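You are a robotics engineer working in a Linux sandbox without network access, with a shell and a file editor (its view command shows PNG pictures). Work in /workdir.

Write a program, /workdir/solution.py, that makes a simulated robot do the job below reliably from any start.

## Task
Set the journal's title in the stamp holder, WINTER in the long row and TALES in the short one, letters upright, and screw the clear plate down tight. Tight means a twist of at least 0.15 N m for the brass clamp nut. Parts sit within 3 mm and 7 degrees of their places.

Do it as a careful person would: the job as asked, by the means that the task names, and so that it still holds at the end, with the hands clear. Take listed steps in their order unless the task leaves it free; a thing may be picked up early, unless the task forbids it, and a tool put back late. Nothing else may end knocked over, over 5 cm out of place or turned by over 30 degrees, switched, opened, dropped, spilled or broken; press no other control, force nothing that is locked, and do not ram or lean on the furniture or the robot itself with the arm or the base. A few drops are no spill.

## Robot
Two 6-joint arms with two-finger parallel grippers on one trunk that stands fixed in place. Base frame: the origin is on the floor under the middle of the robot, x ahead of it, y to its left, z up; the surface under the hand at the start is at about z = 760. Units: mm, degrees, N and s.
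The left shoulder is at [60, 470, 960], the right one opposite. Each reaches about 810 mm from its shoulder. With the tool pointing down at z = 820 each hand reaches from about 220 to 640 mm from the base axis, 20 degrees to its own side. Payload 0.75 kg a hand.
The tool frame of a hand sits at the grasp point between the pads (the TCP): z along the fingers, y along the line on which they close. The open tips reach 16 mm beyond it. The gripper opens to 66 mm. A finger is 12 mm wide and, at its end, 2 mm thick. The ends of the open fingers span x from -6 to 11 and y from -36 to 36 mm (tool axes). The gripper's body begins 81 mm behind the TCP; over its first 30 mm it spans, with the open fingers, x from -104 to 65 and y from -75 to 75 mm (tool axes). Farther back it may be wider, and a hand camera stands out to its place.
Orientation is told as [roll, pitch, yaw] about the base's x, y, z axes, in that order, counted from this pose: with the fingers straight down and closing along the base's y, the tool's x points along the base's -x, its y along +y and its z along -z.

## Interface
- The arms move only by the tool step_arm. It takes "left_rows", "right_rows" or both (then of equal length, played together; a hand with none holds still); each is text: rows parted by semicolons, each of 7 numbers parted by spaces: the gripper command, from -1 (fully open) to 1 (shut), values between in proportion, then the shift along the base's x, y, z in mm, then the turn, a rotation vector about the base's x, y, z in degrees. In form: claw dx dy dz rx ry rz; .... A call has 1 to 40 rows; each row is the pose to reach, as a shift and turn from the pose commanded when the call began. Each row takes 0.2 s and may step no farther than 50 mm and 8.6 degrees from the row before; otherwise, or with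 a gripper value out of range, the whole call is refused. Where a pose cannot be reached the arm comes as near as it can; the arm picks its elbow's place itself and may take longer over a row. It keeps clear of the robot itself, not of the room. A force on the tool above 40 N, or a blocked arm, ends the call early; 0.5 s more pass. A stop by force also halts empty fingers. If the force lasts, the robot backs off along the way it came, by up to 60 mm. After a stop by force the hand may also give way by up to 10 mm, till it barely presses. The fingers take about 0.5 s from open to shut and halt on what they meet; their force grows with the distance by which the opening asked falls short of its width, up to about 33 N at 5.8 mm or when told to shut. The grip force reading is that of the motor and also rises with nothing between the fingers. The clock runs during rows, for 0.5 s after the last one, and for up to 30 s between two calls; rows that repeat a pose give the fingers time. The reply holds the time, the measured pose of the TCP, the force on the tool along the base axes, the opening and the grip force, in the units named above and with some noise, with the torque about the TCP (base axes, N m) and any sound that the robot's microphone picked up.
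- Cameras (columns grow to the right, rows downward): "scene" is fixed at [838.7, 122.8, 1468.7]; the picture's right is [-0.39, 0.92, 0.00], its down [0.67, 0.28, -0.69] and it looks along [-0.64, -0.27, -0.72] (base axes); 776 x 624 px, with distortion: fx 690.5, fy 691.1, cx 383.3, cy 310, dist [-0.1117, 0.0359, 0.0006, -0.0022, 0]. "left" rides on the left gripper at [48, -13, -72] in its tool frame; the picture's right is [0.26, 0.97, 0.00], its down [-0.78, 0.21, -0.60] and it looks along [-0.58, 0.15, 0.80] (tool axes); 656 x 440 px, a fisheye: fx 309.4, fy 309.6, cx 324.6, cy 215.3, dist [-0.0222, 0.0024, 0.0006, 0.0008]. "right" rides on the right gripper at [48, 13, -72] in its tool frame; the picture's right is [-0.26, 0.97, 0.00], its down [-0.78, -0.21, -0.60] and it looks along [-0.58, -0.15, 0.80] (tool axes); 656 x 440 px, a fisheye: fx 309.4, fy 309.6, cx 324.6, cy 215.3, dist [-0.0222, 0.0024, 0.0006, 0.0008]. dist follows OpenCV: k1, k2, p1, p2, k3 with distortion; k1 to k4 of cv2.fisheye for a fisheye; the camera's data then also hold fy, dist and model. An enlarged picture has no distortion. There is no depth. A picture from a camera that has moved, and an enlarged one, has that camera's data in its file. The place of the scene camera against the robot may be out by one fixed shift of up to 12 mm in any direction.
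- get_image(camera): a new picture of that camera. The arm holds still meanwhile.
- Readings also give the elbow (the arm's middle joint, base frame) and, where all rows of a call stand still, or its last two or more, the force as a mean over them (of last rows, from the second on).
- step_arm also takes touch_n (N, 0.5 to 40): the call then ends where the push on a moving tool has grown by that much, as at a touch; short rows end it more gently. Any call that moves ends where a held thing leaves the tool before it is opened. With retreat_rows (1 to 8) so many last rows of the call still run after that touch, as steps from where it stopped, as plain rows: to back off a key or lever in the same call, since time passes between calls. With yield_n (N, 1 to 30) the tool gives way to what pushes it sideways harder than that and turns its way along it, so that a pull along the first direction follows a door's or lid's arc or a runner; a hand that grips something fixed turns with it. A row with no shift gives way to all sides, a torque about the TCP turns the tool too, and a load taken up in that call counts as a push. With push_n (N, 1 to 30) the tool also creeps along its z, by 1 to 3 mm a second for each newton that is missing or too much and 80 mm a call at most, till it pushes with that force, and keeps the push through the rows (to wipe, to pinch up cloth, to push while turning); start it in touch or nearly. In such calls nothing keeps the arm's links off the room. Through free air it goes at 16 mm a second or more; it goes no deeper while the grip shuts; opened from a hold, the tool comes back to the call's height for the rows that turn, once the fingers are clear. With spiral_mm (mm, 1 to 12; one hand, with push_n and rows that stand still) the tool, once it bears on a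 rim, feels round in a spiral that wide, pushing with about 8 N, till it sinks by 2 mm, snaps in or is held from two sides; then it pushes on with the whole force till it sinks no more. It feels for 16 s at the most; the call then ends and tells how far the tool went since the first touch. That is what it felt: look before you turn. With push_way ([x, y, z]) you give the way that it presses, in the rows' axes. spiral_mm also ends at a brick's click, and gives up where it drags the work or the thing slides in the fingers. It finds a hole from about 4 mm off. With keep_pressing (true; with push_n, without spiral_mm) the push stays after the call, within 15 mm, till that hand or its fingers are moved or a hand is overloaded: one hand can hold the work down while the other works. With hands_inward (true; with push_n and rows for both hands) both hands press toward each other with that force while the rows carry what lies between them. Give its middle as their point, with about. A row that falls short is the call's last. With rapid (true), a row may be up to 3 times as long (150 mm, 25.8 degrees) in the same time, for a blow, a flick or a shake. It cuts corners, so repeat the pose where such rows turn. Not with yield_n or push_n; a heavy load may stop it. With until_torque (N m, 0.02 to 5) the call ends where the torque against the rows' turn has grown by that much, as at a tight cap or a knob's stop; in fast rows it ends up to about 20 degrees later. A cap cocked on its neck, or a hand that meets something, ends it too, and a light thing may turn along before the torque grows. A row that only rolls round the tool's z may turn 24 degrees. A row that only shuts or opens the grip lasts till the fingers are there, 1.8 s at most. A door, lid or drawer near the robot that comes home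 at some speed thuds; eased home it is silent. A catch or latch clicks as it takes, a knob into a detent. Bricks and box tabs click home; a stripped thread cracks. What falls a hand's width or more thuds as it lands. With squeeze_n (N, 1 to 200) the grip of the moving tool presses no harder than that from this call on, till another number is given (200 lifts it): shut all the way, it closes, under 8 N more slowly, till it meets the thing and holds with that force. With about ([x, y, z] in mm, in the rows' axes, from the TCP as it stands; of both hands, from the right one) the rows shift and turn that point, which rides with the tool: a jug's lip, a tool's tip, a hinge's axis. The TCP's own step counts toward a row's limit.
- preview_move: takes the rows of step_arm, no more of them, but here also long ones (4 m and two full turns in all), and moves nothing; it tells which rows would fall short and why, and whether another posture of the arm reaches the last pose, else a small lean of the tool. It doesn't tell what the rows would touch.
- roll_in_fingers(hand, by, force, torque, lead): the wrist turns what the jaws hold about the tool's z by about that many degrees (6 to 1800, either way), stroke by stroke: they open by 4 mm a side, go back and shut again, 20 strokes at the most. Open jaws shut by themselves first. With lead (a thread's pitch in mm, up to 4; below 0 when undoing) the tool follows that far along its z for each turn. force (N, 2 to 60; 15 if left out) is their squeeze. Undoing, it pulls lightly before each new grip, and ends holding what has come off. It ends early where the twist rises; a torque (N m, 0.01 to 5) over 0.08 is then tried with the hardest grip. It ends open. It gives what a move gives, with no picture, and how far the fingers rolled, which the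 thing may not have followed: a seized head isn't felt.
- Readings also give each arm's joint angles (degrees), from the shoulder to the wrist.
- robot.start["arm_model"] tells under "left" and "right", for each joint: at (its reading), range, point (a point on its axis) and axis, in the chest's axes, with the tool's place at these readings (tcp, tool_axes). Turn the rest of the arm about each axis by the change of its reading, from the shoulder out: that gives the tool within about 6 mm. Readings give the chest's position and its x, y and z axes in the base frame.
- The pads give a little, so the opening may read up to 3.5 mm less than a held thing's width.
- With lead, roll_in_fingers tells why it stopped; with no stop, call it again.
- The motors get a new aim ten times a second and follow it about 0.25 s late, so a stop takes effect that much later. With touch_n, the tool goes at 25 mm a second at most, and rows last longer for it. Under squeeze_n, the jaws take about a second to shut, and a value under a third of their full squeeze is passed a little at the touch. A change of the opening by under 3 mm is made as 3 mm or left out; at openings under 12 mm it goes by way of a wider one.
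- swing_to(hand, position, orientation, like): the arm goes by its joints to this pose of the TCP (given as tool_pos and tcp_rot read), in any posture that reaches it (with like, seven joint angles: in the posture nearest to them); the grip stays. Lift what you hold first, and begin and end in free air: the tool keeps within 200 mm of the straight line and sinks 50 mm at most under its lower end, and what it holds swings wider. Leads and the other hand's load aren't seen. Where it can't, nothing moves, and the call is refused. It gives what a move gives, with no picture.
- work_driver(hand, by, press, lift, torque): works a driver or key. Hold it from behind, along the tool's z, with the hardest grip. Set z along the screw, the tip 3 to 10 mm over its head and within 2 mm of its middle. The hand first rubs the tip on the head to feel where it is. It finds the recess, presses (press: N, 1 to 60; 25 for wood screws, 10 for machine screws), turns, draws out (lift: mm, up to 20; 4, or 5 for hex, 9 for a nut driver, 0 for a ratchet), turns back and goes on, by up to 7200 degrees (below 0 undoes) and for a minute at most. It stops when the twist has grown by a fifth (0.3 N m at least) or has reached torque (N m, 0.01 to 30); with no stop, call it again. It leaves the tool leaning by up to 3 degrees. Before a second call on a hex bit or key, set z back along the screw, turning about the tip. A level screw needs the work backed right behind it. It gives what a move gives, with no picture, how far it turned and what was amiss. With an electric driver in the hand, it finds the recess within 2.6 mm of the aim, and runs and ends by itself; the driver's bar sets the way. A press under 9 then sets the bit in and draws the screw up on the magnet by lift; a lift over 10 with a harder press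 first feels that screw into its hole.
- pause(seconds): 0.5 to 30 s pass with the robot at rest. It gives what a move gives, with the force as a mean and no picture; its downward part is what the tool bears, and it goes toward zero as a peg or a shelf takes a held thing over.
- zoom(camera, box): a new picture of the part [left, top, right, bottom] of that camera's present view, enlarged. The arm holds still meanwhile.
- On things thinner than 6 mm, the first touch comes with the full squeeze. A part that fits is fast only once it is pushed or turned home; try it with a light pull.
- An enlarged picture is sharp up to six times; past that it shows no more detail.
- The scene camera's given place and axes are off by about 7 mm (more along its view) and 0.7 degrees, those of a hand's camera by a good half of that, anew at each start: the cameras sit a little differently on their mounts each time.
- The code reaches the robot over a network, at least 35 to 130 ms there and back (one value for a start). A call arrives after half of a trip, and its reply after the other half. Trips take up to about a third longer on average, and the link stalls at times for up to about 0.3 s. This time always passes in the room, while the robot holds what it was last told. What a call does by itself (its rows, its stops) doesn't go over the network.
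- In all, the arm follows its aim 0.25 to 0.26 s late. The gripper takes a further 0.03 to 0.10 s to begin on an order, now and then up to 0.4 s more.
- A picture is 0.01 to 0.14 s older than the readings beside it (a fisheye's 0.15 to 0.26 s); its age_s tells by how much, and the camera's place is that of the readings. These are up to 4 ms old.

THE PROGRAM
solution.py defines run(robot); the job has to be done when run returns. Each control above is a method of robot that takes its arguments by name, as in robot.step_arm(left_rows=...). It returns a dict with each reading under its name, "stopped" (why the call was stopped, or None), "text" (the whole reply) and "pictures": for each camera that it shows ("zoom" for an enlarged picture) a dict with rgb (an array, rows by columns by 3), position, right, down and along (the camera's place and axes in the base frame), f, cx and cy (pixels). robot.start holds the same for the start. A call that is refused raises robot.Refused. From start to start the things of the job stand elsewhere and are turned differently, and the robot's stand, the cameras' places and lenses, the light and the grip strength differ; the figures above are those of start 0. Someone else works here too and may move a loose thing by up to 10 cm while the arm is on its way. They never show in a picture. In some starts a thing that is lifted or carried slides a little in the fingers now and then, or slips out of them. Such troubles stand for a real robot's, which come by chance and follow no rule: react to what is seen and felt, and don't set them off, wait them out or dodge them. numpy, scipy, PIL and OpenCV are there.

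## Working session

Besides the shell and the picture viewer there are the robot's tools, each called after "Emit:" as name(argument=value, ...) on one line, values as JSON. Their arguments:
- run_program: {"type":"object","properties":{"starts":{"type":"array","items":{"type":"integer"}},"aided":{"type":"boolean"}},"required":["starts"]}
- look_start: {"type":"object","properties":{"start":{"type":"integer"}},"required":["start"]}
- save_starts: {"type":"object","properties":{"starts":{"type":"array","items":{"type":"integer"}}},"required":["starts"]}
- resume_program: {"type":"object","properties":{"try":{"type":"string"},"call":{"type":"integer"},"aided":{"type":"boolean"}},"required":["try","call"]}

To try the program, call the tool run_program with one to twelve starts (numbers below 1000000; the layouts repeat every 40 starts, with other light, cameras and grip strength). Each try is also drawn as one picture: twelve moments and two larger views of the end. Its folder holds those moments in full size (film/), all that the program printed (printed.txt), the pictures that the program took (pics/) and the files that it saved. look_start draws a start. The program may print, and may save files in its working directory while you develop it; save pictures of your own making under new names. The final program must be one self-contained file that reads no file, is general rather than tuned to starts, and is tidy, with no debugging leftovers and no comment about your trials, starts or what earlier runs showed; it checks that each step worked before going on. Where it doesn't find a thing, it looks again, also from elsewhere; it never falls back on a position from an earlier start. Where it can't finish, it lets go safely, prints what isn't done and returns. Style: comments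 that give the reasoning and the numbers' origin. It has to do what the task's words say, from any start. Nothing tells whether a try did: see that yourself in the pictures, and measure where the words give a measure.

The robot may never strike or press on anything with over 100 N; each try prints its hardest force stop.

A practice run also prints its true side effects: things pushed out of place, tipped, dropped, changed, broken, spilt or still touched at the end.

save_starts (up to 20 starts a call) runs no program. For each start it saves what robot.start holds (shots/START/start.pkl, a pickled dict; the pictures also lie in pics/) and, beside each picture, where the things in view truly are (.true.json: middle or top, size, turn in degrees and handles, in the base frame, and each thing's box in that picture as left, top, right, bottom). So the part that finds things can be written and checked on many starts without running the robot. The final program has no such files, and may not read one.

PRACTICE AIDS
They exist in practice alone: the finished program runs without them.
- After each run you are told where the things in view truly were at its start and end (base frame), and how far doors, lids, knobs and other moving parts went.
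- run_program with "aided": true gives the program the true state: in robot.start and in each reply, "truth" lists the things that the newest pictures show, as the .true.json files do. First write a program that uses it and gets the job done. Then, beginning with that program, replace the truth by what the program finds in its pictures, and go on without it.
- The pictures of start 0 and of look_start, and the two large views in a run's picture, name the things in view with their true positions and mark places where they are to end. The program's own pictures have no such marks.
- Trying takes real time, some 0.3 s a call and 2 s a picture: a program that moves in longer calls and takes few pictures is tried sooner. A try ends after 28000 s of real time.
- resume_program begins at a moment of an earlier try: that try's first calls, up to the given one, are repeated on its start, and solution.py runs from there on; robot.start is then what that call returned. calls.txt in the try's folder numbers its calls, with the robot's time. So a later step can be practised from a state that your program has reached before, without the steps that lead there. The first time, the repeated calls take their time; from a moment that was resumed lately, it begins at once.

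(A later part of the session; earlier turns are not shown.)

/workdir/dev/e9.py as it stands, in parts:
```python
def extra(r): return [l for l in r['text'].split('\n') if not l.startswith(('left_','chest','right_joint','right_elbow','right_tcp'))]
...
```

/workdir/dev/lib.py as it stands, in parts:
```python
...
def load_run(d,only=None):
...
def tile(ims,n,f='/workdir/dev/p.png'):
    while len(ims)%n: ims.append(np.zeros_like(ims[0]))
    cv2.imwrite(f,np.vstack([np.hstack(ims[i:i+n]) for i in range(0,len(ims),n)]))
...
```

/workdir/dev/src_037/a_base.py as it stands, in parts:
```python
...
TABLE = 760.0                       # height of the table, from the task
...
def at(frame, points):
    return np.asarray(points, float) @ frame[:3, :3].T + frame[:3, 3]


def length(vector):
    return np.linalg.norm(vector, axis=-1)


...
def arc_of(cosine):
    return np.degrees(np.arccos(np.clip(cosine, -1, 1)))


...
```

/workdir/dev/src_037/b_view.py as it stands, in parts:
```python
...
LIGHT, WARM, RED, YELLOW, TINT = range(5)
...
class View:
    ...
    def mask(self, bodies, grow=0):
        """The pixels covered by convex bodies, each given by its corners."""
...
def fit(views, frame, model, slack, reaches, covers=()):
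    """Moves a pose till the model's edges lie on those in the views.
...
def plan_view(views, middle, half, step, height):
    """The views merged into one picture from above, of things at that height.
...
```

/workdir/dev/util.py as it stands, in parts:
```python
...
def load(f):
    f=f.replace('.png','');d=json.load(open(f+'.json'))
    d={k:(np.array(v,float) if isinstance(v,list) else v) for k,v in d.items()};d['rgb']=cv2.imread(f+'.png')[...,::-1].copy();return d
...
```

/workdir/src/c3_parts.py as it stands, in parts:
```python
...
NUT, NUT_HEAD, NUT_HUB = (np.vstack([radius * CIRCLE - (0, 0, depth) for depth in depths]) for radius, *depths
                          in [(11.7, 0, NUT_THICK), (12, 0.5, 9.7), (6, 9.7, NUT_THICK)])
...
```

```bash
cd /workdir; cat src/b_view.py; cat dev/h.py dev/e12.py dev/t_n7.py dev/lib.py dev/full.py dev/ed.py
```

```text
# ---------------------------------------------------------------- pictures

# Channels of a picture. The colour ones are log ratios, so that shadows and
# exposure drop out and a colour cast is a mere offset. Against the table, wood
# reads 0.5 in WARM, the stamps' rubber 0.8 in RED and brass 0.3 in YELLOW. TINT is
# RED smoothed and amplified, so that the clear plate takes 0.3 and more off it.
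LIGHT, WARM, RED, YELLOW, TINT = range(5)


def sample(image, pixels, outside=0):
    grid = pixels.reshape(-1, pixels.shape[-2], 2).astype(np.float32)
    values = cv2.remap(image, grid, None, cv2.INTER_LINEAR,
                       borderMode=cv2.BORDER_CONSTANT, borderValue=outside)
    return values.reshape(pixels.shape[:-1])


def disc(radius):
    return cv2.getStructuringElement(cv2.MORPH_ELLIPSE, (2 * int(radius) + 1,) * 2)


@functools.lru_cache(maxsize=4)
def channels_of(view):
    # The offset of 12 grey levels keeps grain in dark parts out of the ratios.
    r, g, b = cv2.split(cv2.GaussianBlur(view.rgb.astype(np.float32), (0, 0), 0.8) + 12)
    warm, red = np.log(r / b), np.log(r / g)
    # Wood is 2.2 times as WARM as it is RED, so it drops out of YELLOW.
    return (r + g + b) / 3, warm, red, warm - 2.2 * red, 4 * cv2.GaussianBlur(red, (0, 0), 2)


class View:
    """An enlarged (so undistorted) hand picture and the place of its camera."""

    channels = property(channels_of)

    def __init__(self, picture, arm):
        self.rgb, self.f = picture["rgb"], picture["f"]
        self.centre = np.array([picture["cx"], picture["cy"]])
        self.arm, self.joints, self.width = arm, arm.joints, arm.width
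        self.place()

    def place(self, tool=None):
        """Takes the camera's place from the arm's present calibration."""
        self.tool = self.arm.tool_at(self.joints) if tool is None else tool
        self.camera = self.tool @ self.arm.mount
        self.eye = self.camera[:3, 3]
        self.hidden = self.mask([at(self.tool, part) for part in finger_hulls(self.width)], 3)

    def unmasked(self):
        """The same view, for a held thing, which may lie in front of the fingers."""
        view = copy.copy(self)
        view.hidden = np.zeros_like(self.hidden)
        return view

    def depth(self, points):
        return (points - self.eye) @ self.camera[:3, 2]

    def pixels(self, points):
        local = (points - self.eye) @ self.camera[:3, :3]
        return self.centre + self.f * local[..., :2] / np.maximum(local[..., 2:], 1)

    def rays(self, pixels):
        """Lines of sight in the camera's own axes."""
        slope = (np.asarray(pixels, float) - self.centre) / self.f
        return np.concatenate([slope, np.ones_like(slope[..., :1])], -1)

    def on_level(self, pixels, height):
        return meet_level(self.camera, self.rays(pixels), height)

    def shows(self, points):
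        return sample(self.hidden, self.pixels(points), 1) == 0

    def values(self, channel, points):
        return sample(self.channels[channel], self.pixels(points))

    def blobs(self, mask, least):
        """The pixels (column, row) of each connected part of a mask outside the fingers."""
        _, parts, stats, _ = cv2.connectedComponentsWithStats(np.uint8(mask & (self.hidden == 0)))
        return [np.argwhere(parts[y:y + h, x:x + w] == part)[:, ::-1] + (x, y)
                for part, (x, y, w, h, area) in enumerate(stats) if part and area >= least]

    def mask(self, bodies, grow=0):
        """The pixels covered by convex bodies, each given by its corners."""
        mask = np.zeros(self.rgb.shape[:2], np.uint8)
        for points in bodies:
            sixteenths = np.clip(self.pixels(points) * 16, -2e5, 2e5).round().astype(np.int32)
            cv2.fillConvexPoly(mask, cv2.convexHull(sixteenths), 1, cv2.LINE_8, 4)
        return cv2.dilate(mask, disc(grow))


def meet_level(camera, rays, height):
    rays = rays @ camera[:3, :3].T
    return camera[:3, 3] + rays * (height - camera[2, 3]) / np.minimum(rays[..., 2:], -0.05)


def level_grid(middle, half, step, height):
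    """Points of a level square; x runs along the columns and y along the rows."""
    steps = np.arange(-half, half + step / 2, step)
    return np.stack(np.broadcast_arrays(middle[0] + steps, middle[1] + steps[:, None], height), -1)


# An edge model is a table of sample points on an object. Its columns: the point,
# the edge's direction, the side on which the channel is higher (zeros: either
# side), the channel.

def edge(start, end, higher, channel, step=1.5, trim=1.0):
    start, end = np.asarray(start, float), np.asarray(end, float)
    span, along = length(end - start), unit(end - start)
    count = int(max(0, span - 2 * trim) / step) + 1
    stations = np.linspace(trim, span - trim, count) if count > 1 else np.array([span / 2])
    return np.c_[start + stations[:, None] * along, np.tile(np.r_[along, higher, channel], (count, 1))]


def outline(view, frame, body, channel, sign=1, step=1.5):
    """The silhouette of a convex body; sign tells if the channel is higher inside."""
    hull = cv2.convexHull(view.pixels(at(frame, body)).astype(np.float32), returnPoints=False)[:, 0]
    eye, rows = at(inverse(frame), view.eye), []
    for a, b in zip(body[hull], body[np.roll(hull, 1)]):
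        inward = unit(np.cross(a - eye, b - eye))
        inward *= np.sign(inward @ (body.mean(0) - eye))
        rows.append(edge(a, b, sign * inward, channel, step, trim=min(1, length(a - b) / 2)))
    return np.vstack(rows)


def project_edges(view, frame, edges):
    """Pixels of the sample points, and their normals toward the higher side."""
    pixels = view.pixels(at(frame, edges[:, :3]))
    along, higher = (view.pixels(at(frame, edges[:, :3] + 0.1 * edges[:, i:i + 3])) - pixels
                     for i in (3, 6))
    normals = unit(along)[:, ::-1] * (1, -1)
    return pixels, normals * np.where(np.sum(higher * normals, 1) < 0, -1, 1)[:, None]


def find_edges(view, frame, edges, reach, hidden):
    """Looks along each normal, up to reach pixels, for the step in the channel.

    Returns the steps' pixels, the normals, weights (0 where there is no step),
    and which points are in view at all.
    """
    pixels, normals = project_edges(view, frame, edges)
    shifts = np.arange(-reach - 2, reach + 3)
    across = pixels[:, None] + normals[:, None] * shifts[:, None]
    profiles = np.zeros(across.shape[:2], np.float32)
    for channel in np.unique(edges[:, 9]).astype(int):
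        rows = edges[:, 9] == channel
        beside = 1.5 * normals[rows, None, ::-1] * (1, -1)
        values = sum(sample(view.channels[channel], across[rows] + k * beside) for k in (-1, 0, 1)) / 3
        profiles[rows] = values / (values.mean(1, keepdims=True) + 1) if channel == LIGHT else values
    slopes = profiles[:, 2:] - profiles[:, :-2]
    slopes = np.where(edges[:, 6:9].any(1)[:, None], slopes, abs(slopes))
    blind = cv2.dilate(sample(hidden, across, 1), np.ones((1, 5), np.uint8))[:, 2:-2] > 0
    before, middle, after = slopes[:, :-2], slopes[:, 1:-1], slopes[:, 2:]
    # 0.04 is about three times the grain's share in a slope.
    peaks = (middle >= before) & (middle > after) & (middle > 0.04) & ~blind
    merit = peaks * np.sqrt(abs(middle)) * np.exp(-0.7 * (shifts[2:-2] / reach) ** 2)
    best = np.arange(len(edges)), merit.argmax(1)
    a, b, c = before[best], middle[best], after[best]
    shift = best[1] - reach + peaks[best] * 0.5 * (a - c) / np.minimum(a - 2 * b + c, -1e-6)
    seen = ~blind[:, reach] & (view.depth(at(frame, edges[:, :3])) > 15)
    return pixels + normals * shift[:, None], normals, seen * peaks[best] * np.clip(b / 0.16, 0, 1), seen


def fit(views, frame, model, slack, reaches, covers=()):
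    """Moves a pose till the model's edges lie on those in the views.

    model(view, pose) gives the edges, slack how far each of the three shifts and
    three turns (object axes) may be expected to go, reaches the search ranges in
    mm, one per round, and covers any bodies that hide part of the object.
    Returns the pose, the share of edge points that fit, and their number.
    """
    start, stiffness = frame, 1 / np.square(slack)
    hiddens = [view.hidden | view.mask(covers, 2) for view in views]
    for reach in reaches:
        sightings = []
        for view, hidden in zip(views, hiddens):
            edges = model(view, frame)
            pixels = max(2, round(reach * view.f / length(frame[:3, 3] - view.eye)))
            sightings.append((view, edges[:, :3], pixels, *find_edges(view, frame, edges, pixels, hidden)))
        for iteration in range(4):
            back = inverse(frame) @ start
            matrix, pull = np.diag(stiffness), stiffness * np.r_[back[:3, 3], turn_of(back[:3, :3])]
            fitting = visible = 0
            for view, points, pixels, targets, normals, weights, seen in sightings:
                local = at(inverse(view.camera) @ frame, points)
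                misses = np.sum((targets - view.pixels(at(frame, points))) * normals, 1)
                slopes = np.c_[normals, -np.sum(normals * local[:, :2], 1) / local[:, 2]]
                slopes = slopes * view.f / local[:, 2:] @ view.camera[:3, :3].T @ frame[:3, :3]
                slopes = np.c_[slopes, np.radians(np.cross(points, slopes))]
                trust = 0.5 * weights / (1 + (misses / max(0.7, pixels / (2 + iteration))) ** 2) ** 2
                matrix, pull = matrix + slopes.T * trust @ slopes, pull + slopes.T @ (trust * misses)
                fitting, visible = fitting + np.sum((weights > 0) & (abs(misses) < 1.6)), visible + seen.sum()
            change = np.linalg.solve(matrix, pull)
            frame = frame @ pose(change[:3], turn(change[3:]))
    return frame, fitting / max(visible, 1), fitting


def plan_view(views, middle, half, step, height):
    """The views merged into one picture from above, of things at that height.

    Returns its grid of points, its LIGHT, WARM and RED (0 on the table),
    and where anything was seen. The steepest view of a spot counts most.
    """
    grid = level_grid(middle, half, step, height)
    maps, weights = np.zeros((3, *grid.shape[:2])), np.zeros(grid.shape[:2])
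    for view in views:
        weight = view.shows(grid) * (view.depth(grid) > 15) * unit(view.eye - grid)[..., 2] ** 20
        light = np.log(np.maximum(view.values(LIGHT, grid), 12) / np.percentile(view.channels[LIGHT], 80))
        maps += weight * np.array([light] + [view.values(channel, grid) - view.arm.cast[channel]
                                             for channel in (WARM, RED)])
        weights += weight
    return grid, (maps / np.maximum(weights, 1e-12)).astype(np.float32), weights > 1e-4


def best_match(grid, maps, pattern, half, yaws, method=cv2.TM_CCOEFF_NORMED):
    """Where a pattern correlates best with maps from above, as (pose, correlation).

    pattern(x, y) gives one array per map, for points up to half from its middle.
    """
    step = grid[0, 1, 0] - grid[0, 0, 0]
    margin = round(half / step)
    patch = level_grid((0, 0), margin * step, step, 0.0)
    padded = [np.pad(values, margin) for values in maps]
    # A faint chequer gives blank parts a defined (and low) correlation.
    padded = [np.float32(values + 0.02 * (np.indices(values.shape).sum(0) % 2)) for values in padded]
    best = None, -1
    for yaw in yaws:
        x, y, _ = np.moveaxis(patch @ about(2, yaw), -1, 0)
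        scores = np.mean([cv2.matchTemplate(values, np.float32(template), method)
                          for values, template in zip(padded, pattern(x, y))], 0)
        place = np.unravel_index(scores.argmax(), scores.shape)
        if scores[place] > best[1]:
            best = flat(*grid[place], yaw), scores[place]
    return best


def within(x, y, half_x, half_y):
    return (abs(x) < half_x) & (abs(y) < half_y)
import pickle,traceback,time,sys
np.set_printoptions(precision=2,suppress=True,linewidth=200)
D=dict(views=[],log=[],calls=[]);TAG=['']
def _who():
    f=sys._getframe(2);o=[]
    while f and len(o)<6:
        if f.f_code.co_filename==_who.__code__.co_filename and f.f_code.co_name not in('g','look','<listcomp>','<genexpr>','send','run','look_at'): o.append(f.f_code.co_name)
        f=f.f_back
    return o
class Proxy:
    def __init__(s,r,n=0): s.r=r;s.start=r.start;s.Refused=r.Refused;s.n=n
    def __getattr__(s,k):
        f=getattr(s.r,k)
        def g(**a):
            r=f(**a);s.n+=1
            if k=='zoom': s.pic=r['pictures']['zoom']
            D['calls'].append((s.n,k,{x:y for x,y in r.items() if x not in('pictures','text','truth')},r['text'] if k not in('step_arm','zoom','pause') or r.get('stopped') or len(r)>20 else '',r.get('truth') if k=='zoom' else None,_who(),{a_.side:a_.aim for a_ in ARMS},{a_.side:(a_.trim.copy(),a_.command) for a_ in ARMS}));return r
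        return g
ARMS=[]
_look=Arm.look
def look(a,box=WIDE):
    v=_look(a,box);w=_who();D['views'].append(dict(f=v.f,cx=v.centre[0],cy=v.centre[1],side=a.side,joints=v.joints,width=v.width,tag=w[0] if w else '',extra=dict(call=a.robot.n,who=w)));return v
Arm.look=look
def log(*a): D['log'].append((ARMS[0].robot.n if ARMS else 0,)+a)
NOTE=log
def save(arms):
    import resource;D['rss']=resource.getrusage(0).ru_maxrss/1e3;D['cpu']=time.process_time()
    D['cal']={a.side:(a.errors,a.mount) for a in arms};D['cast']={a.side:a.cast for a in arms};pickle.dump(D,open('log.pkl','wb'))
def _state(o): return {k:v for k,v in vars(o).items() if k not in('robot','arms','left','right','working','stamps','load')}
def snap(job,name):
    D.setdefault('snaps',{})[name]=copy.deepcopy(dict(n=job.left.robot.n,job=_state(job),arms=[_state(a) for a in job.arms],working=job.working and job.working.side,stamps=[vars(s) for s in job.stamps]))
def begin(robot,resume=None):
    """resume=(run folder, snap name)"""
    if resume:
        E=pickle.load(open(f'/workdir/runs/{resume[0]}/log.pkl','rb'));S=E['snaps'][resume[1]];D['start']=E['start']
        p=Proxy(robot,S['n']);p.start=E['start'];job=Job(p);vars(job).update(S['job'])
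        for a,s in zip(job.arms,S['arms']): vars(a).update(s);a.read(robot.start);a.cast=np.r_[a.cast[:4],4*a.cast[2]]
        job.working={'left':job.left,'right':job.right,None:None}[S['working']];job.stamps=[]
        for s in S['stamps']: job.stamps.append(Stamp(None,None));vars(job.stamps[-1]).update(s)
    else:
        D['start']={k:v for k,v in robot.start.items() if k!='pictures'};job=Job(Proxy(robot))
    ARMS[:]=job.arms;return job
_ms=Job.move_stamp
def move_stamp(job,stamp,arm,grasp,goal):
    snap(job,job.left.robot.n);log('move',stamp.letter,arm.side,stamp.frame,grasp.tool,goal);r=_ms(job,stamp,arm,grasp,goal);log("moved",stamp.letter,stamp.frame,goal,r);return r
Job.move_stamp=move_stamp
def drop_nuts(job,lean):
    arm=job.right;done=[]
    for k in range(2):
        c=job.nearest_nut()
        if c is None: break
        job.take_nut(arm,*c[1:],NUT_GRASP,NUT_DEPTH)
        g=overhead(arm.aim);g=raised(g,-30*k);g=g@pose(rotation=about(1,lean*(-1)**k))
        arm.travel(g if arm.reaches(g) else overhead(arm.aim));arm.grip(40);job.load=None;log('dropped',arm.tool)
def right_all(job):
    for k in range(5):
        job.nuts.sort(key=lambda n:not is_lying(n))
        if not job.nuts or not is_lying(job.nuts[0]): return
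        log('fetch',job.nuts[0]);t=time.process_time();job.fetch_nut();log('fetched',time.process_time()-t)
def guarded(job,f,*a):
    try: f(*a)
    except (Trouble,job.right.robot.Refused) as t:
        log('trouble',str(t));print('T',str(t)[:50])
        with contextlib.suppress(Trouble,job.right.robot.Refused): job.withdraw()
def drop_plate(job):
    job.take_plate(job.holder@pose((0,0,PLATE_HIGH)));a=job.right;a.travel(overhead(a.aim));a.grip(66);job.load=None;log('dropped plate',a.tool)
def run(robot):
    job=begin(robot)
    try:
        for arm in job.arms: job.use(arm).anchor()
        job.survey()
        for lean in (0,35):
            guarded(job,drop_nuts,job,lean);guarded(job,job.survey);guarded(job,right_all,job)
            print([int(arc_of(n[2,2])) for n in job.nuts])
        guarded(job,drop_plate,job);guarded(job,job.survey);log('plate found',job.plate)
        guarded(job,job.take_plate,job.holder@pose((0,0,PLATE_HIGH)));guarded(job,job.withdraw)
    except Exception: print(traceback.format_exc()[-500:])
    finally: save(job.arms)
from lib import *
for d in sorted(glob.glob('/workdir/runs/%s_start*/log.pkl'%sys.argv[1])):
    r=d.split('/')[-2];D=P(r);print(r,'cpu %.0f'%D['cpu']);T={c[0]:c[4] for c in D['calls'] if c[4]}
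    for l in D['log']:
        if l[1]=='locate nut':
            f=l[2];c=at(f,(0,0,-7));tr=[t for n in T if l[0]-14<n<=l[0] for t in (T[n]['things'] if isinstance(T[n],dict) else T[n]) if 'nut' in t['name']]
            t=min(tr,key=lambda t:length(c-t['centre']),default=None);ok=t and length(c-t['centre'])<15;s=l[5]
            if l[3]>.4 or ok: print('  %d %s tilt%d s%.2f n%d up%.2f dn%.2f rim%.2f'%(l[0],c.round().astype(int),arc_of(f[2,2]),l[3],l[4],s[0],s[1],s[2:].max()),'TRUE tilt %s dz %.1f'%(t['tilt'],c[2]-t['centre'][2]) if ok else 'FALSE')
        if l[1]=='trouble': print('  %d T'%l[0],l[2][:90])
        if l[1] in('fetch','plate found'): print('  %d'%l[0],l[1],None if l[2] is None else l[2][:3,3].round())
import glob,pickle,json,sys,time
for _f in sorted(glob.glob('/workdir/src/*.py')): exec(compile(open(_f).read(),_f,'exec'))
sys.path.insert(0,'/workdir/dev');from mont import mont
np.set_printoptions(precision=2,suppress=True,linewidth=200)
class Fake: pass
import os
def pic(d,D,i):
    p=D['views'][i]
    if 'png' in p: return cv2.imdecode(p['png'],1)
    F=sorted(glob.glob(f'/workdir/runs/{d}/pics/*zoom.png'),key=lambda f:int(os.path.basename(f).split('_')[0]))[-len(D['views']):]
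    return cv2.imread(F[i])[...,::-1].copy()
NOTE=lambda *a:None
def load_run(d,only=None):
    D=pickle.load(open(glob.glob(f'/workdir/runs/{d}')[0]+'/log.pkl','rb'));r=Fake();r.start=D['start'];A={s:Arm(r,s) for s in('left','right')};V=[]
    for s in A:
        if np.ndim(D['cal'][s][0])==2: A[s].errors,A[s].mount=D['cal'][s]
    for i,p in enumerate(D['views']):
        if only and not only(i,p): continue
        if 'rgb' not in p: p=dict(p,rgb=pic(d,D,i))
        a=A[p['side']];a.joints,a.width=p['joints'],p['width'];v=View(p,a);v.rgb=p['rgb'];v.tag=p['tag'];v.extra=p.get('extra');v.index=i;V.append(v)
    for s in A:
        if 'cast' in D and len(D['cast'][s])>=4: A[s].cast=np.r_[D['cast'][s][:4],4*D['cast'][s][2]]
        elif V: A[s].cast=table_colour([v for v in V if v.arm is A[s]] or V)
    return D,A,V
def bgr(v,g=1): return np.ascontiguousarray((255*(v.rgb[...,::-1]/255)**g).astype(np.uint8))
def dots(im,v,P,col=(0,255,0),s=1,r=1):
    for p in v.pixels(np.asarray(P,float).reshape(-1,3)): cv2.circle(im,tuple(np.clip(((p+.5)*s-.5)*8,-1e5,1e5).round().astype(int).tolist()),int(8*r),col,-1,16,3)
    return im
def truth(s):
    S=pickle.load(open(f'/workdir/shots/{s%40}/start.pkl','rb'));T={}
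    for c in('scene','left','right'):
        for t in json.load(open(f'/workdir/shots/{s%40}/pics/000_{c}.true.json'))['things']: T[t['name'],tuple(t['centre'])]=t
    return list(T.values())
def align(s,V):
    """rigid map from true base frame to the calibrated one, from labels"""
    tr=[t for t in truth(s) if t['name'].startswith('letter') and t['name'].endswith('stamp') and not t['tilt']];P=[];Q=[]
    for v in V:
        for k,T,sc in standing_stamps(v):
            c=min(tr,key=lambda t:length(t['centre'][:2]-T[:2,3]));p=np.add(c['centre'],(0,0,21))
            if length(p[:2]-T[:2,3])<16 and c['name'][7].upper()==k: P.append(p);Q.append(v.on_level(v.pixels(T[None,:3,3]),p[2])[0])
    x=least_squares(lambda x:(at(flat(x[0],x[1],0,x[2]),P)-Q).ravel(),np.zeros(3),loss='soft_l1').x;return flat(x[0],x[1],0,x[2])
HOLD=lambda s:flat({20:490,22:490,38:490,28:540}.get(s%40,440),min([-240,-190,-140,-90],key=lambda y:abs(y-235-[t for t in truth(s) if 'plate' in t['name']][0]['centre'][1])),760,-90)
def show(run,idx,n=3,size=400,g=.8):
    D=pickle.load(open(f'/workdir/runs/{run}/log.pkl','rb'));ims=[]
    for i in idx:
        p=D['views'][i];im=np.ascontiguousarray((255*(pic(run,D,i)[...,::-1]/255)**g).astype(np.uint8));im=cv2.resize(im,(size,size),interpolation=cv2.INTER_AREA);cv2.putText(im,f"{i%len(D['views'])} {p['tag']} c{p['extra']['call']}",(4,14),0,.45,(0,255,255),1);ims.append(im)
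    tile(ims,n)
def tile(ims,n,f='/workdir/dev/p.png'):
    while len(ims)%n: ims.append(np.zeros_like(ims[0]))
    cv2.imwrite(f,np.vstack([np.hstack(ims[i:i+n]) for i in range(0,len(ims),n)]))
def calls(run,a,b=None):
    D,A,_=load_run(run,lambda i,p:False);C=[c for c in D['calls'] if a<=c[0]<=(b or 1e9)] if a>0 else D['calls'][a:];last={}
    for n,k,r,t,_,w,aim,*_ in C:
        o=[]
        for s in A:
            if s+'_tool_pos' not in r: continue
            A[s].read(r);T=A[s].tool
            if aim[s] is not None and (s not in last or length(last[s]-T[:3,3])>.15 or k=='zoom' and s==last.get('s')): o.append(f"{s[0]} {T[:3,3].round(1)} d{(T[:3,3]-aim[s][:3,3]).round(1)} rot{length(turn_of(T[:3,:3].T@aim[s][:3,:3])):.1f} w{A[s].width} F{r[s+'_ft_force']}");last['s']=s
            last[s]=T[:3,3]
        if k!='pause': print(n,k[:4],r.get('time',''),'/'.join(w[:3]),*o,r.get('stopped') or '')
def jl(run,a,b,side='right'):
    D,A,_=load_run(run,lambda i,p:False);A=A[side];pq=pc=None
    for n,k,r,t,_,w,aim,cm in D['calls']:
        if a<=n<=b and k=='step_arm':
            A.read(r);q=A.joints;c=cm[side][1];tg=A.joints_for(aim[side])+cm[side][0]
            if pq is not None: print(n,w[1][:6],'dtg',(tg-pq[1])[[0,1,2,4]],'dq',(q-pq[0])[[0,1,2,4]],'q-tg',(q-tg)[[0,1,2,4]],'dz %.1f'%(A.tool[2,3]-aim[side][2,3]),r[side+'_ft_force'])
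            else: print('q',q,'lever z',A.levers(q,(0,0,0))[:,2],'droop',q-A.command_for(q,0),'fric',A.command_for(q,1)-A.command_for(q,0))
            pq=q,tg
def logs(run,a=0,b=1e9,skip=()):
    D=pickle.load(open(glob.glob(f'/workdir/runs/{run}')[0]+'/log.pkl','rb'))
    def f(x):
        if isinstance(x,np.ndarray) and x.shape==(4,4): return f'{x[:3,3].round(1)}/{turn_of(x[:3,:3]).round(1)}'
        return np.round(x,2) if isinstance(x,(float,np.ndarray)) else x
    for l in D['log']:
        if a<=l[0]<=b and l[1] not in skip: print(*map(f,l))
def tw(run,a,b):
    D,A,_=load_run(run,lambda i,p:False);A=A['right']
    for n,k,r,t,_,w,aim,cm in D['calls']:
        if a<=n<=b and k in('step_arm','swing_to'):
            A.read(r);print(n,'/'.join(w[:2])[:16],'q6 %.1f c6 %.1f'%(A.joints[5],cm['right'][1][5]),A.tool[:3,3].round(1),'d',(A.tool[:3,3]-aim['right'][:3,3]).round(1),'w',A.width,'g',r['right_finger_force'],'Tz',r['right_torque'][2],r['right_ft_force'],(r.get('stopped') or '')[:30])
def P(run): return pickle.load(open(glob.glob(f'/workdir/runs/{run}')[0]+'/log.pkl','rb'))
def troubles(run):
    D=P(run);print(run,'rss %.0f cpu %.0f'%(D.get('rss',0),D.get('cpu',0)),*[f'[{l[0]}] {l[2][:45]}' for l in D['log'] if l[1]=='trouble'][:int(sys.argv[1]) if len(sys.argv)>1 else 3],sep=' | ')
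def vidx(run,call,n=1):
    D=P(run);k=max(i for i,p in enumerate(D['views']) if p['extra']['call']<=call);return list(range(k-n+1,k+1))
def shows(items,n=3,size=400,g=.8):
    ims=[]
    for run,call,k in items:
        D=P(run)
        for i in vidx(run,call,k):
            p=D['views'][i];im=np.ascontiguousarray((255*(pic(run,D,i)[...,::-1]/255)**g).astype(np.uint8));im=cv2.resize(im,(size,size),interpolation=cv2.INTER_AREA);cv2.putText(im,f"{run[9:]} {p['tag']} c{p['extra']['call']}",(4,14),0,.45,(0,0,255),1);ims.append(im)
    tile(ims,n)
def raw_views(run,t0,t1,side='right',width=66):
    """views of a run without log, with the camera places as read (uncalibrated)"""
    Z=[(int(l.split()[0]),float(l.split()[1])) for l in open(f'/workdir/runs/{run}/calls.txt') if l.split()[3]=='zoom']
    F=sorted(glob.glob(f'/workdir/runs/{run}/pics/*zoom.png'),key=lambda f:int(os.path.basename(f).split('_')[0]));V=[]
    r=Fake();r.start=P('034_start161')['start'];a=Arm(r,side);a.width=width
    for (c,t),f in zip(Z,F):
        if t0<=t<=t1:
            p=json.load(open(f[:-3]+'json'));p['rgb']=cv2.imread(f)[...,::-1].copy();v=View(p,a)
            u,_,w=np.linalg.svd(np.array([p['right'],p['down'],p['along']]).T);v.place(pose(p['position'],u@w)@inverse(a.mount));v.call,v.time=c,t;V.append(v)
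    return V
def _snapped(name):
    f=getattr(Job,name)
    def g(job,*a,**k):
        snap(job,job.left.robot.n);log('begin',name,*a,job.left.reply['time'],job.right.reply['time']);return f(job,*a,**k)
    setattr(Job,name,g)
for _n in('draw_holder','survey','lay_plate','fit_nut','screw','withdraw'): _snapped(_n)
_run,_Job=run,Job
def run(robot):
    global Job
    job=begin(robot);Job=lambda r:job
    try: _run(robot)
    except Exception: print(traceback.format_exc()[-700:])
    finally: save(job.arms)
import os
os.chdir('/workdir')
def sub(f,a,b):
    f=[x for x in __import__('glob').glob(f'src/{f}*.py')][0] if '/' not in f else f
    s=open(f).read();assert s.count(a)==1,(f,a,s.count(a));open(f,'w').write(s.replace(a,b))
def between(f,a,b,new):
    """replace from a up to (not including) b; b=None: to the end"""
    f=[x for x in __import__('glob').glob(f'src/{f}*.py')][0] if '/' not in f else f
    s=open(f).read();assert s.count(a)==1,(f,a,s.count(a));i=s.index(a);j=len(s) if b is None else s.index(b,i+1);open(f,'w').write(s[:i]+new+s[j:])
```

```bash
cd /workdir/dev; python3 t_n7.py 040 | head -150; ls ../runs | grep 040
```

```text
040_start362 cpu 53
  94 [ 452 -359  765] tilt4 s0.70 n169 up0.70 dn0.52 rim0.42 TRUE tilt 0 dz -2.2
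  104 [ 504 -562  932] tilt93 s0.58 n22 up0.14 dn0.18 rim0.58 FALSE
  114 [ 309 -443  775] tilt3 s0.80 n191 up0.80 dn0.65 rim0.50 TRUE tilt 0 dz -0.5
  137 [ 688 -587  814] tilt97 s0.42 n73 up0.15 dn0.16 rim0.42 FALSE
  149 [ 634 -429  768] tilt80 s0.61 n102 up0.49 dn0.47 rim0.61 FALSE
  261 [ 453 -358  765] tilt3 s0.82 n198 up0.82 dn0.52 rim0.42 TRUE tilt 0 dz -1.7
  272 [ 309 -443  774] tilt1 s0.88 n210 up0.88 dn0.69 rim0.47 TRUE tilt 0 dz -1.2
  283 [ 634 -429  766] tilt80 s0.59 n97 up0.51 dn0.50 rim0.59 FALSE
  283 fetch [ 636. -423.  773.]
  289 T the fingers shut to 0 mm, not to 24
  418 [ 452 -358  765] tilt0 s0.75 n181 up0.75 dn0.47 rim0.42 TRUE tilt 0 dz -2.0
  434 T the right arm did not get there: right hand out of reach, approached as far as the arm can
  548 T the right arm did not get there: right hand out of reach, approached as far as the arm can
  551 plate found [ 378. -355.  780.]
040_start363 cpu 88
  93 [ 472 -526  769] tilt7 s0.69 n165 up0.69 dn0.50 rim0.45 TRUE tilt 0 dz 2.5
  103 [ 312 -442  776] tilt1 s0.72 n173 up0.72 dn0.59 rim0.44 TRUE tilt 0 dz 1.1
  114 [ 638 -538  761] tilt7 s0.56 n129 up0.56 dn0.46 rim0.50 FALSE
  126 [ 766 -607  831] tilt92 s0.53 n116 up0.50 dn0.44 rim0.53 FALSE
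  240 [ 472 -526  769] tilt5 s0.73 n175 up0.73 dn0.55 rim0.44 TRUE tilt 0 dz 1.6
  250 [ 315 -442  775] tilt1 s0.70 n168 up0.70 dn0.55 rim0.41 TRUE tilt 0 dz 0.0
  365 [ 299 -442  775] tilt3 s0.72 n173 up0.72 dn0.60 rim0.40 TRUE tilt 0 dz -0.0
  376 [ 639 -538  768] tilt175 s0.53 n126 up0.52 dn0.53 rim0.51 FALSE
  387 [ 474 -525  769] tilt4 s0.79 n189 up0.79 dn0.53 rim0.43 TRUE tilt 0 dz 1.7
  398 fetch [ 639. -538.  761.]
  431 [277  17 766] tilt2 s0.82 n198 up0.82 dn0.59 rim0.49 TRUE tilt 0 dz -0.8
  431 fetch [ 639. -538.  761.]
  466 [278 -80 765] tilt4 s0.85 n204 up0.85 dn0.57 rim0.45 TRUE tilt 0 dz -1.7
  466 fetch [ 639. -538.  761.]
  503 [279  14 765] tilt1 s0.85 n204 up0.85 dn0.60 rim0.48 TRUE tilt 0 dz -1.5
  503 fetch [ 639. -538.  761.]
  537 [278 -79 765] tilt4 s0.88 n210 up0.88 dn0.60 rim0.48 TRUE tilt 0 dz -2.0
  537 fetch [ 639. -538.  761.]
  571 [279  14 766] tilt0 s0.83 n200 up0.83 dn0.55 rim0.46 TRUE tilt 0 dz -1.4
  687 [278 -79 765] tilt3 s0.86 n206 up0.86 dn0.58 rim0.46 TRUE tilt 0 dz -1.6
  697 [279  14 767] tilt2 s0.76 n183 up0.76 dn0.53 rim0.47 TRUE tilt 0 dz -0.3
  707 plate found [ 381. -482.  782.]
040_start366 cpu 58
  104 [ 323 -341  775] tilt1 s0.91 n219 up0.91 dn0.60 rim0.47 TRUE tilt 0 dz -0.3
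  114 [ 317 -411  774] tilt1 s0.90 n217 up0.90 dn0.61 rim0.48 TRUE tilt 0 dz -0.6
  149 [ 640 -432  761] tilt10 s0.51 n122 up0.51 dn0.45 rim0.47 FALSE
  261 [ 324 -341  775] tilt0 s0.89 n213 up0.89 dn0.58 rim0.47 TRUE tilt 0 dz 0.4
  272 [ 317 -409  773] tilt2 s0.95 n228 up0.95 dn0.70 rim0.58 TRUE tilt 0 dz -1.9
  282 [ 317 -410  774] tilt0 s0.89 n213 up0.89 dn0.58 rim0.44 TRUE tilt 0 dz -0.5
  294 [ 640 -432  762] tilt10 s0.51 n123 up0.51 dn0.48 rim0.46 FALSE
  297 T a nut is not where it should be
  388 [ 325 -371  774] tilt2 s0.90 n216 up0.90 dn0.59 rim0.50 TRUE tilt 0 dz -0.7
  398 [ 317 -410  775] tilt2 s0.89 n213 up0.89 dn0.58 rim0.50 TRUE tilt 0 dz 0.1
  431 [ 640 -433  761] tilt11 s0.52 n124 up0.52 dn0.46 rim0.44 FALSE
  558 [ 325 -371  775] tilt2 s0.89 n214 up0.89 dn0.58 rim0.48 TRUE tilt 0 dz 0.0
  569 [ 317 -410  776] tilt1 s0.90 n215 up0.90 dn0.57 rim0.47 TRUE tilt 0 dz 0.6
  580 [ 640 -433  762] tilt11 s0.52 n124 up0.52 dn0.46 rim0.46 FALSE
  580 plate found [ 385. -383.  783.]
040_start371 cpu 55
  114 [ 469 -343  769] tilt4 s0.72 n173 up0.72 dn0.50 rim0.43 TRUE tilt 0 dz 1.5
  125 [ 477 -423  769] tilt5 s0.70 n169 up0.70 dn0.50 rim0.41 TRUE tilt 0 dz 1.6
  136 [ 674 -576  956] tilt90 s0.50 n2 up0.00 dn0.00 rim0.50 FALSE
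  251 [ 479 -424  768] tilt5 s0.68 n163 up0.68 dn0.49 rim0.40 TRUE tilt 0 dz 1.5
  261 [ 469 -344  768] tilt6 s0.75 n180 up0.75 dn0.48 rim0.44 TRUE tilt 0 dz 1.5
  272 [ 646 -432  763] tilt5 s0.43 n103 up0.43 dn0.42 rim0.36 FALSE
  386 [ 469 -462  768] tilt178 s0.76 n183 up0.48 dn0.76 rim0.42 TRUE tilt 180 dz 0.8
  396 [ 468 -344  769] tilt3 s0.77 n184 up0.77 dn0.52 rim0.43 TRUE tilt 0 dz 1.6
  418 [ 645 -431  768] tilt177 s0.44 n106 up0.42 dn0.44 rim0.38 FALSE
  418 fetch [ 469. -462.  761.]
  426 T the right hand stays 7 mm off its place
  545 [ 469 -461  769] tilt176 s0.73 n176 up0.44 dn0.73 rim0.43 TRUE tilt 180 dz 2.5
  555 [ 469 -344  769] tilt6 s0.69 n166 up0.69 dn0.50 rim0.41 TRUE tilt 0 dz 1.7
  566 [ 644 -431  762] tilt10 s0.50 n121 up0.50 dn0.48 rim0.41 FALSE
  566 plate found [ 365. -375.  783.]
040_start375 cpu 91
  103 [ 328 -343  775] tilt0 s0.87 n209 up0.87 dn0.63 rim0.45 TRUE tilt 0 dz 0.1
  113 [ 471 -414  766] tilt3 s0.81 n195 up0.81 dn0.55 rim0.42 TRUE tilt 0 dz -1.0
  124 [ 672 -597  938] tilt102 s0.45 n51 up0.32 dn0.34 rim0.45 FALSE
  148 [ 645 -432  759] tilt9 s0.48 n115 up0.48 dn0.43 rim0.46 FALSE
  260 [ 328 -343  775] tilt1 s0.92 n221 up0.92 dn0.63 rim0.48 TRUE tilt 0 dz 0.1
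  271 [ 468 -414  767] tilt5 s0.78 n187 up0.78 dn0.52 rim0.46 TRUE tilt 0 dz 0.4
  282 [ 646 -428  762] tilt92 s0.52 n89 up0.47 dn0.48 rim0.52 FALSE
  282 fetch [ 645. -435.  772.]
  289 T the fingers shut to 0 mm, not to 24
  406 [ 272 -349  767] tilt178 s0.75 n181 up0.50 dn0.75 rim0.44 TRUE tilt 180 dz 0.0
  417 [ 467 -414  766] tilt4 s0.81 n194 up0.81 dn0.60 rim0.45 TRUE tilt 0 dz -0.7
  439 [ 646 -432  765] tilt173 s0.48 n111 up0.46 dn0.48 rim0.47 FALSE
  449 fetch [ 272. -349.  760.]
  482 [262  -1 767] tilt6 s0.75 n181 up0.75 dn0.53 rim0.45 TRUE tilt 0 dz -0.1
  482 fetch [ 272. -349.  760.]
  517 [260  -1 767] tilt5 s0.75 n180 up0.75 dn0.54 rim0.45 TRUE tilt 0 dz -0.4
  517 fetch [ 272. -349.  760.]
  553 [262  -2 766] tilt3 s0.81 n194 up0.81 dn0.56 rim0.45 TRUE tilt 0 dz -0.9
  553 fetch [ 272. -349.  760.]
  590 [261  -2 767] tilt2 s0.76 n183 up0.76 dn0.49 rim0.45 TRUE tilt 0 dz -0.4
  590 fetch [ 272. -349.  760.]
  627 [262  -2 768] tilt4 s0.72 n166 up0.72 dn0.53 rim0.46 TRUE tilt 0 dz 0.6
  742 [ 272 -349  767] tilt178 s0.72 n173 up0.48 dn0.72 rim0.41 TRUE tilt 180 dz -0.4
  752 [262  -2 766] tilt0 s0.74 n178 up0.74 dn0.53 rim0.43 TRUE tilt 0 dz -0.9
  763 [ 646 -429  762] tilt92 s0.53 n90 up0.51 dn0.47 rim0.53 FALSE
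  763 plate found [ 391. -383.  782.]
040_start378 cpu 61
  94 [ 311 -437  775] tilt2 s0.90 n216 up0.90 dn0.67 rim0.46 TRUE tilt 0 dz 0.1
  104 [ 316 -498  775] tilt1 s0.89 n214 up0.89 dn0.63 rim0.45 TRUE tilt 0 dz 0.0
  216 [ 317 -499  776] tilt3 s0.88 n211 up0.88 dn0.63 rim0.45 TRUE tilt 0 dz 1.0
  238 [ 311 -437  776] tilt2 s0.87 n209 up0.87 dn0.57 rim0.46 TRUE tilt 0 dz 0.6
  375 [ 311 -437  775] tilt1 s0.91 n218 up0.91 dn0.66 rim0.46 TRUE tilt 0 dz -0.2
  385 [ 301 -500  775] tilt3 s0.88 n212 up0.88 dn0.66 rim0.46 TRUE tilt 0 dz 0.5
  396 [ 639 -524  766] tilt173 s0.55 n133 up0.48 dn0.55 rim0.54 FALSE
  396 fetch [ 639. -524.  761.]
  399 T a nut is not where it should be
  528 [ 329 -462  775] tilt3 s0.89 n214 up0.89 dn0.65 rim0.48 TRUE tilt 0 dz 0.4
  538 [ 301 -500  775] tilt3 s0.89 n214 up0.89 dn0.62 rim0.51 TRUE tilt 0 dz 0.5
  550 plate found [ 383. -467.  782.]
040_start388 cpu 44
  96 [ 412 -449  775] tilt2 s0.87 n209 up0.87 dn0.64 rim0.45 TRUE tilt 0 dz 0.2
  106 [ 555 -404  768] tilt4 s0.83 n200 up0.83 dn0.56 rim0.46 TRUE tilt 0 dz 1.1
  221 [ 412 -449  776] tilt1 s0.88 n212 up0.88 dn0.62 rim0.45 TRUE tilt 0 dz 0.9
  231 [ 554 -404  768] tilt4 s0.82 n196 up0.82 dn0.53 rim0.49 TRUE tilt 0 dz 0.8
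  349 [ 397 -449  775] tilt3 s0.87 n209 up0.87 dn0.65 rim0.48 TRUE tilt 0 dz -0.3
  359 [ 553 -405  767] tilt1 s0.83 n199 up0.83 dn0.57 rim0.46 TRUE tilt 0 dz 0.3
  477 [ 396 -449  776] tilt2 s0.90 n216 up0.90 dn0.65 rim0.47 TRUE tilt 0 dz 0.6
  487 [ 553 -404  768] tilt2 s0.80 n192 up0.80 dn0.56 rim0.45 TRUE tilt 0 dz 0.7
  487 plate found [ 480. -365.  782.]
040_start393 cpu 92
  93 [ 306 -306  774] tilt4 s0.86 n206 up0.86 dn0.52 rim0.46 TRUE tilt 0 dz -0.6
  103 [ 471 -328  766] tilt3 s0.72 n172 up0.72 dn0.49 rim0.41 TRUE tilt 0 dz -0.8
  125 [ 639 -379  767] tilt174 s0.51 n123 up0.44 dn0.51 rim0.49 FALSE
  239 [ 639 -379  759] tilt2 s0.49 n113 up0.49 dn0.47 rim0.45 FALSE
  249 [ 469 -328  766] tilt2 s0.81 n195 up0.81 dn0.54 rim0.41 TRUE tilt 0 dz -0.7
  259 [ 308 -305  774] tilt2 s0.85 n203 up0.85 dn0.55 rim0.44 TRUE tilt 0 dz -1.0
  382 [ 615 -630  797] tilt88 s0.41 n69 up0.08 dn0.05 rim0.41 FALSE
  393 [ 231 -350  771] tilt84 s0.62 n105 up0.36 dn0.34 rim0.62 TRUE tilt 90 dz -0.3
  414 [ 472 -327  766] tilt3 s0.79 n190 up0.79 dn0.47 rim0.45 TRUE tilt 0 dz -0.9
  425 [ 640 -378  768] tilt85 s0.46 n77 up0.43 dn0.45 rim0.46 FALSE
  425 fetch [ 235. -356.  773.]
  458 [276   0 766] tilt4 s0.78 n182 up0.78 dn0.46 rim0.43 TRUE tilt 0 dz -0.6
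  458 fetch [ 235. -356.  773.]
  493 [276   0 766] tilt5 s0.73 n175 up0.73 dn0.48 rim0.46 TRUE tilt 0 dz -0.7
  493 fetch [ 235. -356.  773.]
  528 [279  -1 767] tilt3 s0.75 n181 up0.75 dn0.52 rim0.45 TRUE tilt 0 dz -0.2
  528 fetch [ 235. -356.  773.]
  563 [278  -1 767] tilt4 s0.76 n183 up0.76 dn0.55 rim0.45 TRUE tilt 0 dz -0.5
  563 fetch [ 235. -356.  773.]
  598 [279  -2 765] tilt1 s0.74 n178 up0.74 dn0.50 rim0.45 TRUE tilt 0 dz -1.9
  713 [ 231 -350  771] tilt84 s0.61 n103 up0.40 dn0.35 rim0.61 TRUE tilt 90 dz 0.0
  723 [278  -2 767] tilt4 s0.76 n183 up0.76 dn0.48 rim0.42 TRUE tilt 0 dz -0.1
  734 plate found [ 391. -320.  783.]
040_start362
040_start363
040_start366
040_start371
040_start375
040_start378
040_start388
040_start393
```

```bash
cd /workdir/dev; cat > t_n8.py <<'E'
from lib import *
from multiprocessing import Pool
def iou(view,frame):
    scale=view.f/length(view.eye-frame[:3,3])
    brass=cv2.GaussianBlur(view.channels[YELLOW],(0,0),0.7*scale)>view.arm.cast[YELLOW]+0.2
    parts=[at(frame,NUT_HEAD),at(frame,NUT_HUB)]
    inside=view.mask(parts)>0;around=(view.mask(parts,6*scale)>0)&~(view.mask(parts,1.5*scale)>0);ok=view.hidden==0
    return brass[inside&ok].mean() if (inside&ok).any() else 0,brass[around&ok].mean() if (around&ok).any() else 0
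def one(d):
    r=d.split('/')[-2];D,A,V=load_run(r,lambda i,p:'find_nut' in p['extra']['who']);T={c[0]:c[4] for c in D['calls'] if c[4]};out=[]
    prev=0
    for l in D['log']:
        if l[1]=='locate nut':
            f=l[2];c=at(f,(0,0,-7));tr=[t for n in T if l[0]-14<n<=l[0] for t in (T[n]['things'] if isinstance(T[n],dict) else T[n]) if 'nut' in t['name']]
            t=min(tr,key=lambda t:length(c-t['centre']),default=None);ok=bool(t and length(c-t['centre'])<15)
            vs=[v for v in V if prev<v.extra['call']<=l[0]][-3:];prev=l[0]
            if not vs: continue
            I=np.array([iou(v,f) for v in vs]);sh=[fit([v],f,nut_outline,(2,2,2,2,2,.1),(2,1,.6))[1] for v in vs]
            out.append((ok,r[9:],l[0],c.round().astype(int),int(arc_of(f[2,2])),l[3],l[4],I[:,0],I[:,1],np.array(sh)))
    return out
if __name__=='__main__':
    R=sum(Pool(8).map(one,sorted(glob.glob('/workdir/runs/040_start*/log.pkl'))),[])
    pickle.dump(R,open('n8.pkl','wb'))
    for ok in(True,False):
        S=[r for r in R if r[0]==ok and r[5]>.45];print(ok,len(S))
        S.sort(key=lambda r:(r[7]-r[8]).mean()*(1 if ok else -1))
        for r in S[:14]: print(' ',*r[1:5],'%.2f'%r[5],*r[6:])
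        print('  single-view share range',np.percentile([np.median(r[9]) for r in S],[0,5,50,95,100]))
E
nproc; time python3 t_n8.py
```

```text
2
True 77
  362 261 [ 453 -358  765] 3 0.82 198 [0.62 0.66 0.63] [0. 0. 0.] [0.85 0.95 0.85]
  362 418 [ 452 -358  765] 0 0.75 181 [0.62 0.65 0.65] [0. 0. 0.] [0.94 0.91 0.94]
  362 94 [ 452 -359  765] 4 0.70 169 [0.63 0.66 0.63] [0. 0. 0.] [0.89 0.93 0.85]
  363 697 [279  14 767] 2 0.76 183 [0.66 0.64 0.63] [0. 0. 0.] [0.86 0.82 0.88]
  363 431 [277  17 766] 2 0.82 198 [0.66 0.64 0.64] [0. 0. 0.] [0.84 0.8  0.91]
  363 571 [279  14 766] 0 0.83 200 [0.66 0.66 0.63] [0. 0. 0.] [0.85 0.94 0.88]
  363 503 [279  14 765] 1 0.85 204 [0.67 0.66 0.63] [0. 0. 0.] [0.86 0.9  0.95]
  363 466 [278 -80 765] 4 0.85 204 [0.68 0.66 0.65] [0. 0. 0.] [0.91 0.84 0.85]
  363 687 [278 -79 765] 3 0.86 206 [0.69 0.66 0.65] [0. 0. 0.] [0.91 0.85 0.85]
  363 537 [278 -79 765] 4 0.88 210 [0.69 0.66 0.65] [0. 0. 0.] [0.93 0.84 0.9 ]
  363 93 [ 472 -526  769] 7 0.69 165 [0.69 0.66 0.66] [0. 0. 0.] [0.89 0.72 0.79]
  362 114 [ 309 -443  775] 3 0.80 191 [0.67 0.7  0.65] [0. 0. 0.] [0.89 0.97 0.9 ]
  362 272 [ 309 -443  774] 1 0.88 210 [0.66 0.7  0.66] [0. 0. 0.] [0.9  0.91 0.97]
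  363 387 [ 474 -525  769] 4 0.79 189 [0.7  0.67 0.67] [0. 0. 0.] [0.94 0.81 0.78]
  single-view share range [0.76 0.77 0.89 0.95 0.97]
False 20
  393 425 [ 640 -378  768] 85 0.46 77 [0.93 0.86 0.95] [0.07 0.02 0.09] [0.7  0.25 0.66]
  362 149 [ 634 -429  768] 80 0.61 102 [0.91 0.91 0.85] [0.11 0.11 0.01] [0.8  0.72 0.43]
  362 283 [ 634 -429  766] 80 0.59 97 [0.91 0.92 0.87] [0.12 0.12 0.01] [0.71 0.75 0.44]
  375 282 [ 646 -428  762] 92 0.52 89 [0.88 0.88 0.89] [0.15 0.16 0.14] [0.54 0.53 0.53]
  375 763 [ 646 -429  762] 92 0.53 90 [0.88 0.88 0.89] [0.15 0.16 0.15] [0.54 0.53 0.55]
  371 566 [ 644 -431  762] 10 0.50 121 [0.66 0.66 0.68] [0.05 0.05 0.04] [0.56 0.45 0.44]
  363 114 [ 638 -538  761] 7 0.56 129 [0.67 0.67 0.69] [0.05 0.07 0.04] [0.53 0.54 0.47]
  375 148 [ 645 -432  759] 9 0.48 115 [0.67 0.66 0.68] [0.04 0.06 0.05] [0.54 0.47 0.51]
  366 431 [ 640 -433  761] 11 0.52 124 [0.66 0.65 0.68] [0.05 0.05 0.04] [0.56 0.54 0.51]
  366 149 [ 640 -432  761] 10 0.51 122 [0.66 0.65 0.68] [0.05 0.05 0.04] [0.55 0.54 0.5 ]
  366 294 [ 640 -432  762] 10 0.51 123 [0.65 0.65 0.68] [0.05 0.05 0.04] [0.53 0.5  0.49]
  366 580 [ 640 -433  762] 11 0.52 124 [0.65 0.64 0.68] [0.04 0.05 0.04] [0.56 0.54 0.44]
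  393 239 [ 639 -379  759] 2 0.49 113 [0.67 0.66 0.68] [0.05 0.07 0.05] [0.41 0.53 0.42]
  363 376 [ 639 -538  768] 175 0.53 126 [0.67 0.67 0.66] [0.07 0.07 0.05] [0.53 0.53 0.53]
  single-view share range [0.   0.4  0.53 0.71 0.72]
real	0m11.534s
user	0m21.324s
sys	0m1.076s
```

```bash
cd /workdir/dev; python3 - <<'E'
import pickle,numpy as np
R=pickle.load(open('n8.pkl','rb'))
for r in R:
    if r[0] and r[4]>20: print(r[1:6],r[9].round(2),r[8].round(2))
print('true mean',np.sort([r[9].mean() for r in R if r[0]])[:6].round(2),'min',np.sort([r[9].min() for r in R if r[0]])[:6].round(2))
print('false mean',np.sort([r[9].mean() for r in R if not r[0] and r[6]>50])[-6:].round(2),'min',np.sort([r[9].min() for r in R if not r[0] and r[6]>50])[-6:].round(2))
E
```

```text
('371', 386, array([ 469, -462,  768]), 178, np.float64(0.7625)) [0.96 0.84 0.85] [0. 0. 0.]
('371', 545, array([ 469, -461,  769]), 176, np.float64(0.7333333333333333)) [0.88 0.7  0.79] [0. 0. 0.]
('375', 406, array([ 272, -349,  767]), 178, np.float64(0.7541666666666667)) [0.89 0.89 0.84] [0. 0. 0.]
('375', 742, array([ 272, -349,  767]), 178, np.float64(0.7208333333333333)) [0.86 0.92 0.88] [0. 0. 0.]
('393', 393, array([ 231, -350,  771]), 84, np.float64(0.6176470588235294)) [0.79 0.42 0.77] [0. 0. 0.]
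('393', 713, array([ 231, -350,  771]), 84, np.float64(0.6130952380952381)) [0.81 0.44 0.79] [0. 0. 0.]
true mean [0.66 0.68 0.78 0.79 0.79 0.79] min [0.42 0.44 0.69 0.7  0.71 0.72]
false mean [0.54 0.55 0.57 0.57 0.63 0.65] min [0.51 0.52 0.53 0.53 0.54 0.54]
```

```bash
cd /workdir/dev; cat > t_ot.py <<'E'
from lib import *
ims=[]
for r in ('040_start371','040_start393','040_start363'):
    D,A,V=load_run(r,lambda i,p:'scan' in p['extra']['who'] and i<30)
    V=[v for v in V][:20];print(len(V))
    grid,maps,seen=plan_view(V,(400,-200),460,2.0,TABLE)
    light,warm,red=(cv2.medianBlur(v,5) for v in maps)
    bare=seen&(light>-1)&(abs(warm)<.2)&(abs(red)<.12)
    im=np.clip(np.dstack([np.exp(light)*180*np.exp(-warm/2),np.exp(light)*180*np.exp(warm/2-red),np.exp(light)*180*np.exp(warm/2)]),0,255).astype(np.uint8)*seen[...,None]
    m=np.dstack([bare*255]*3).astype(np.uint8);m[~seen]=(80,0,0)
    ims+=[im,m]
tile(ims,2)
E
python3 t_ot.py
```

```text
20
20
20
```

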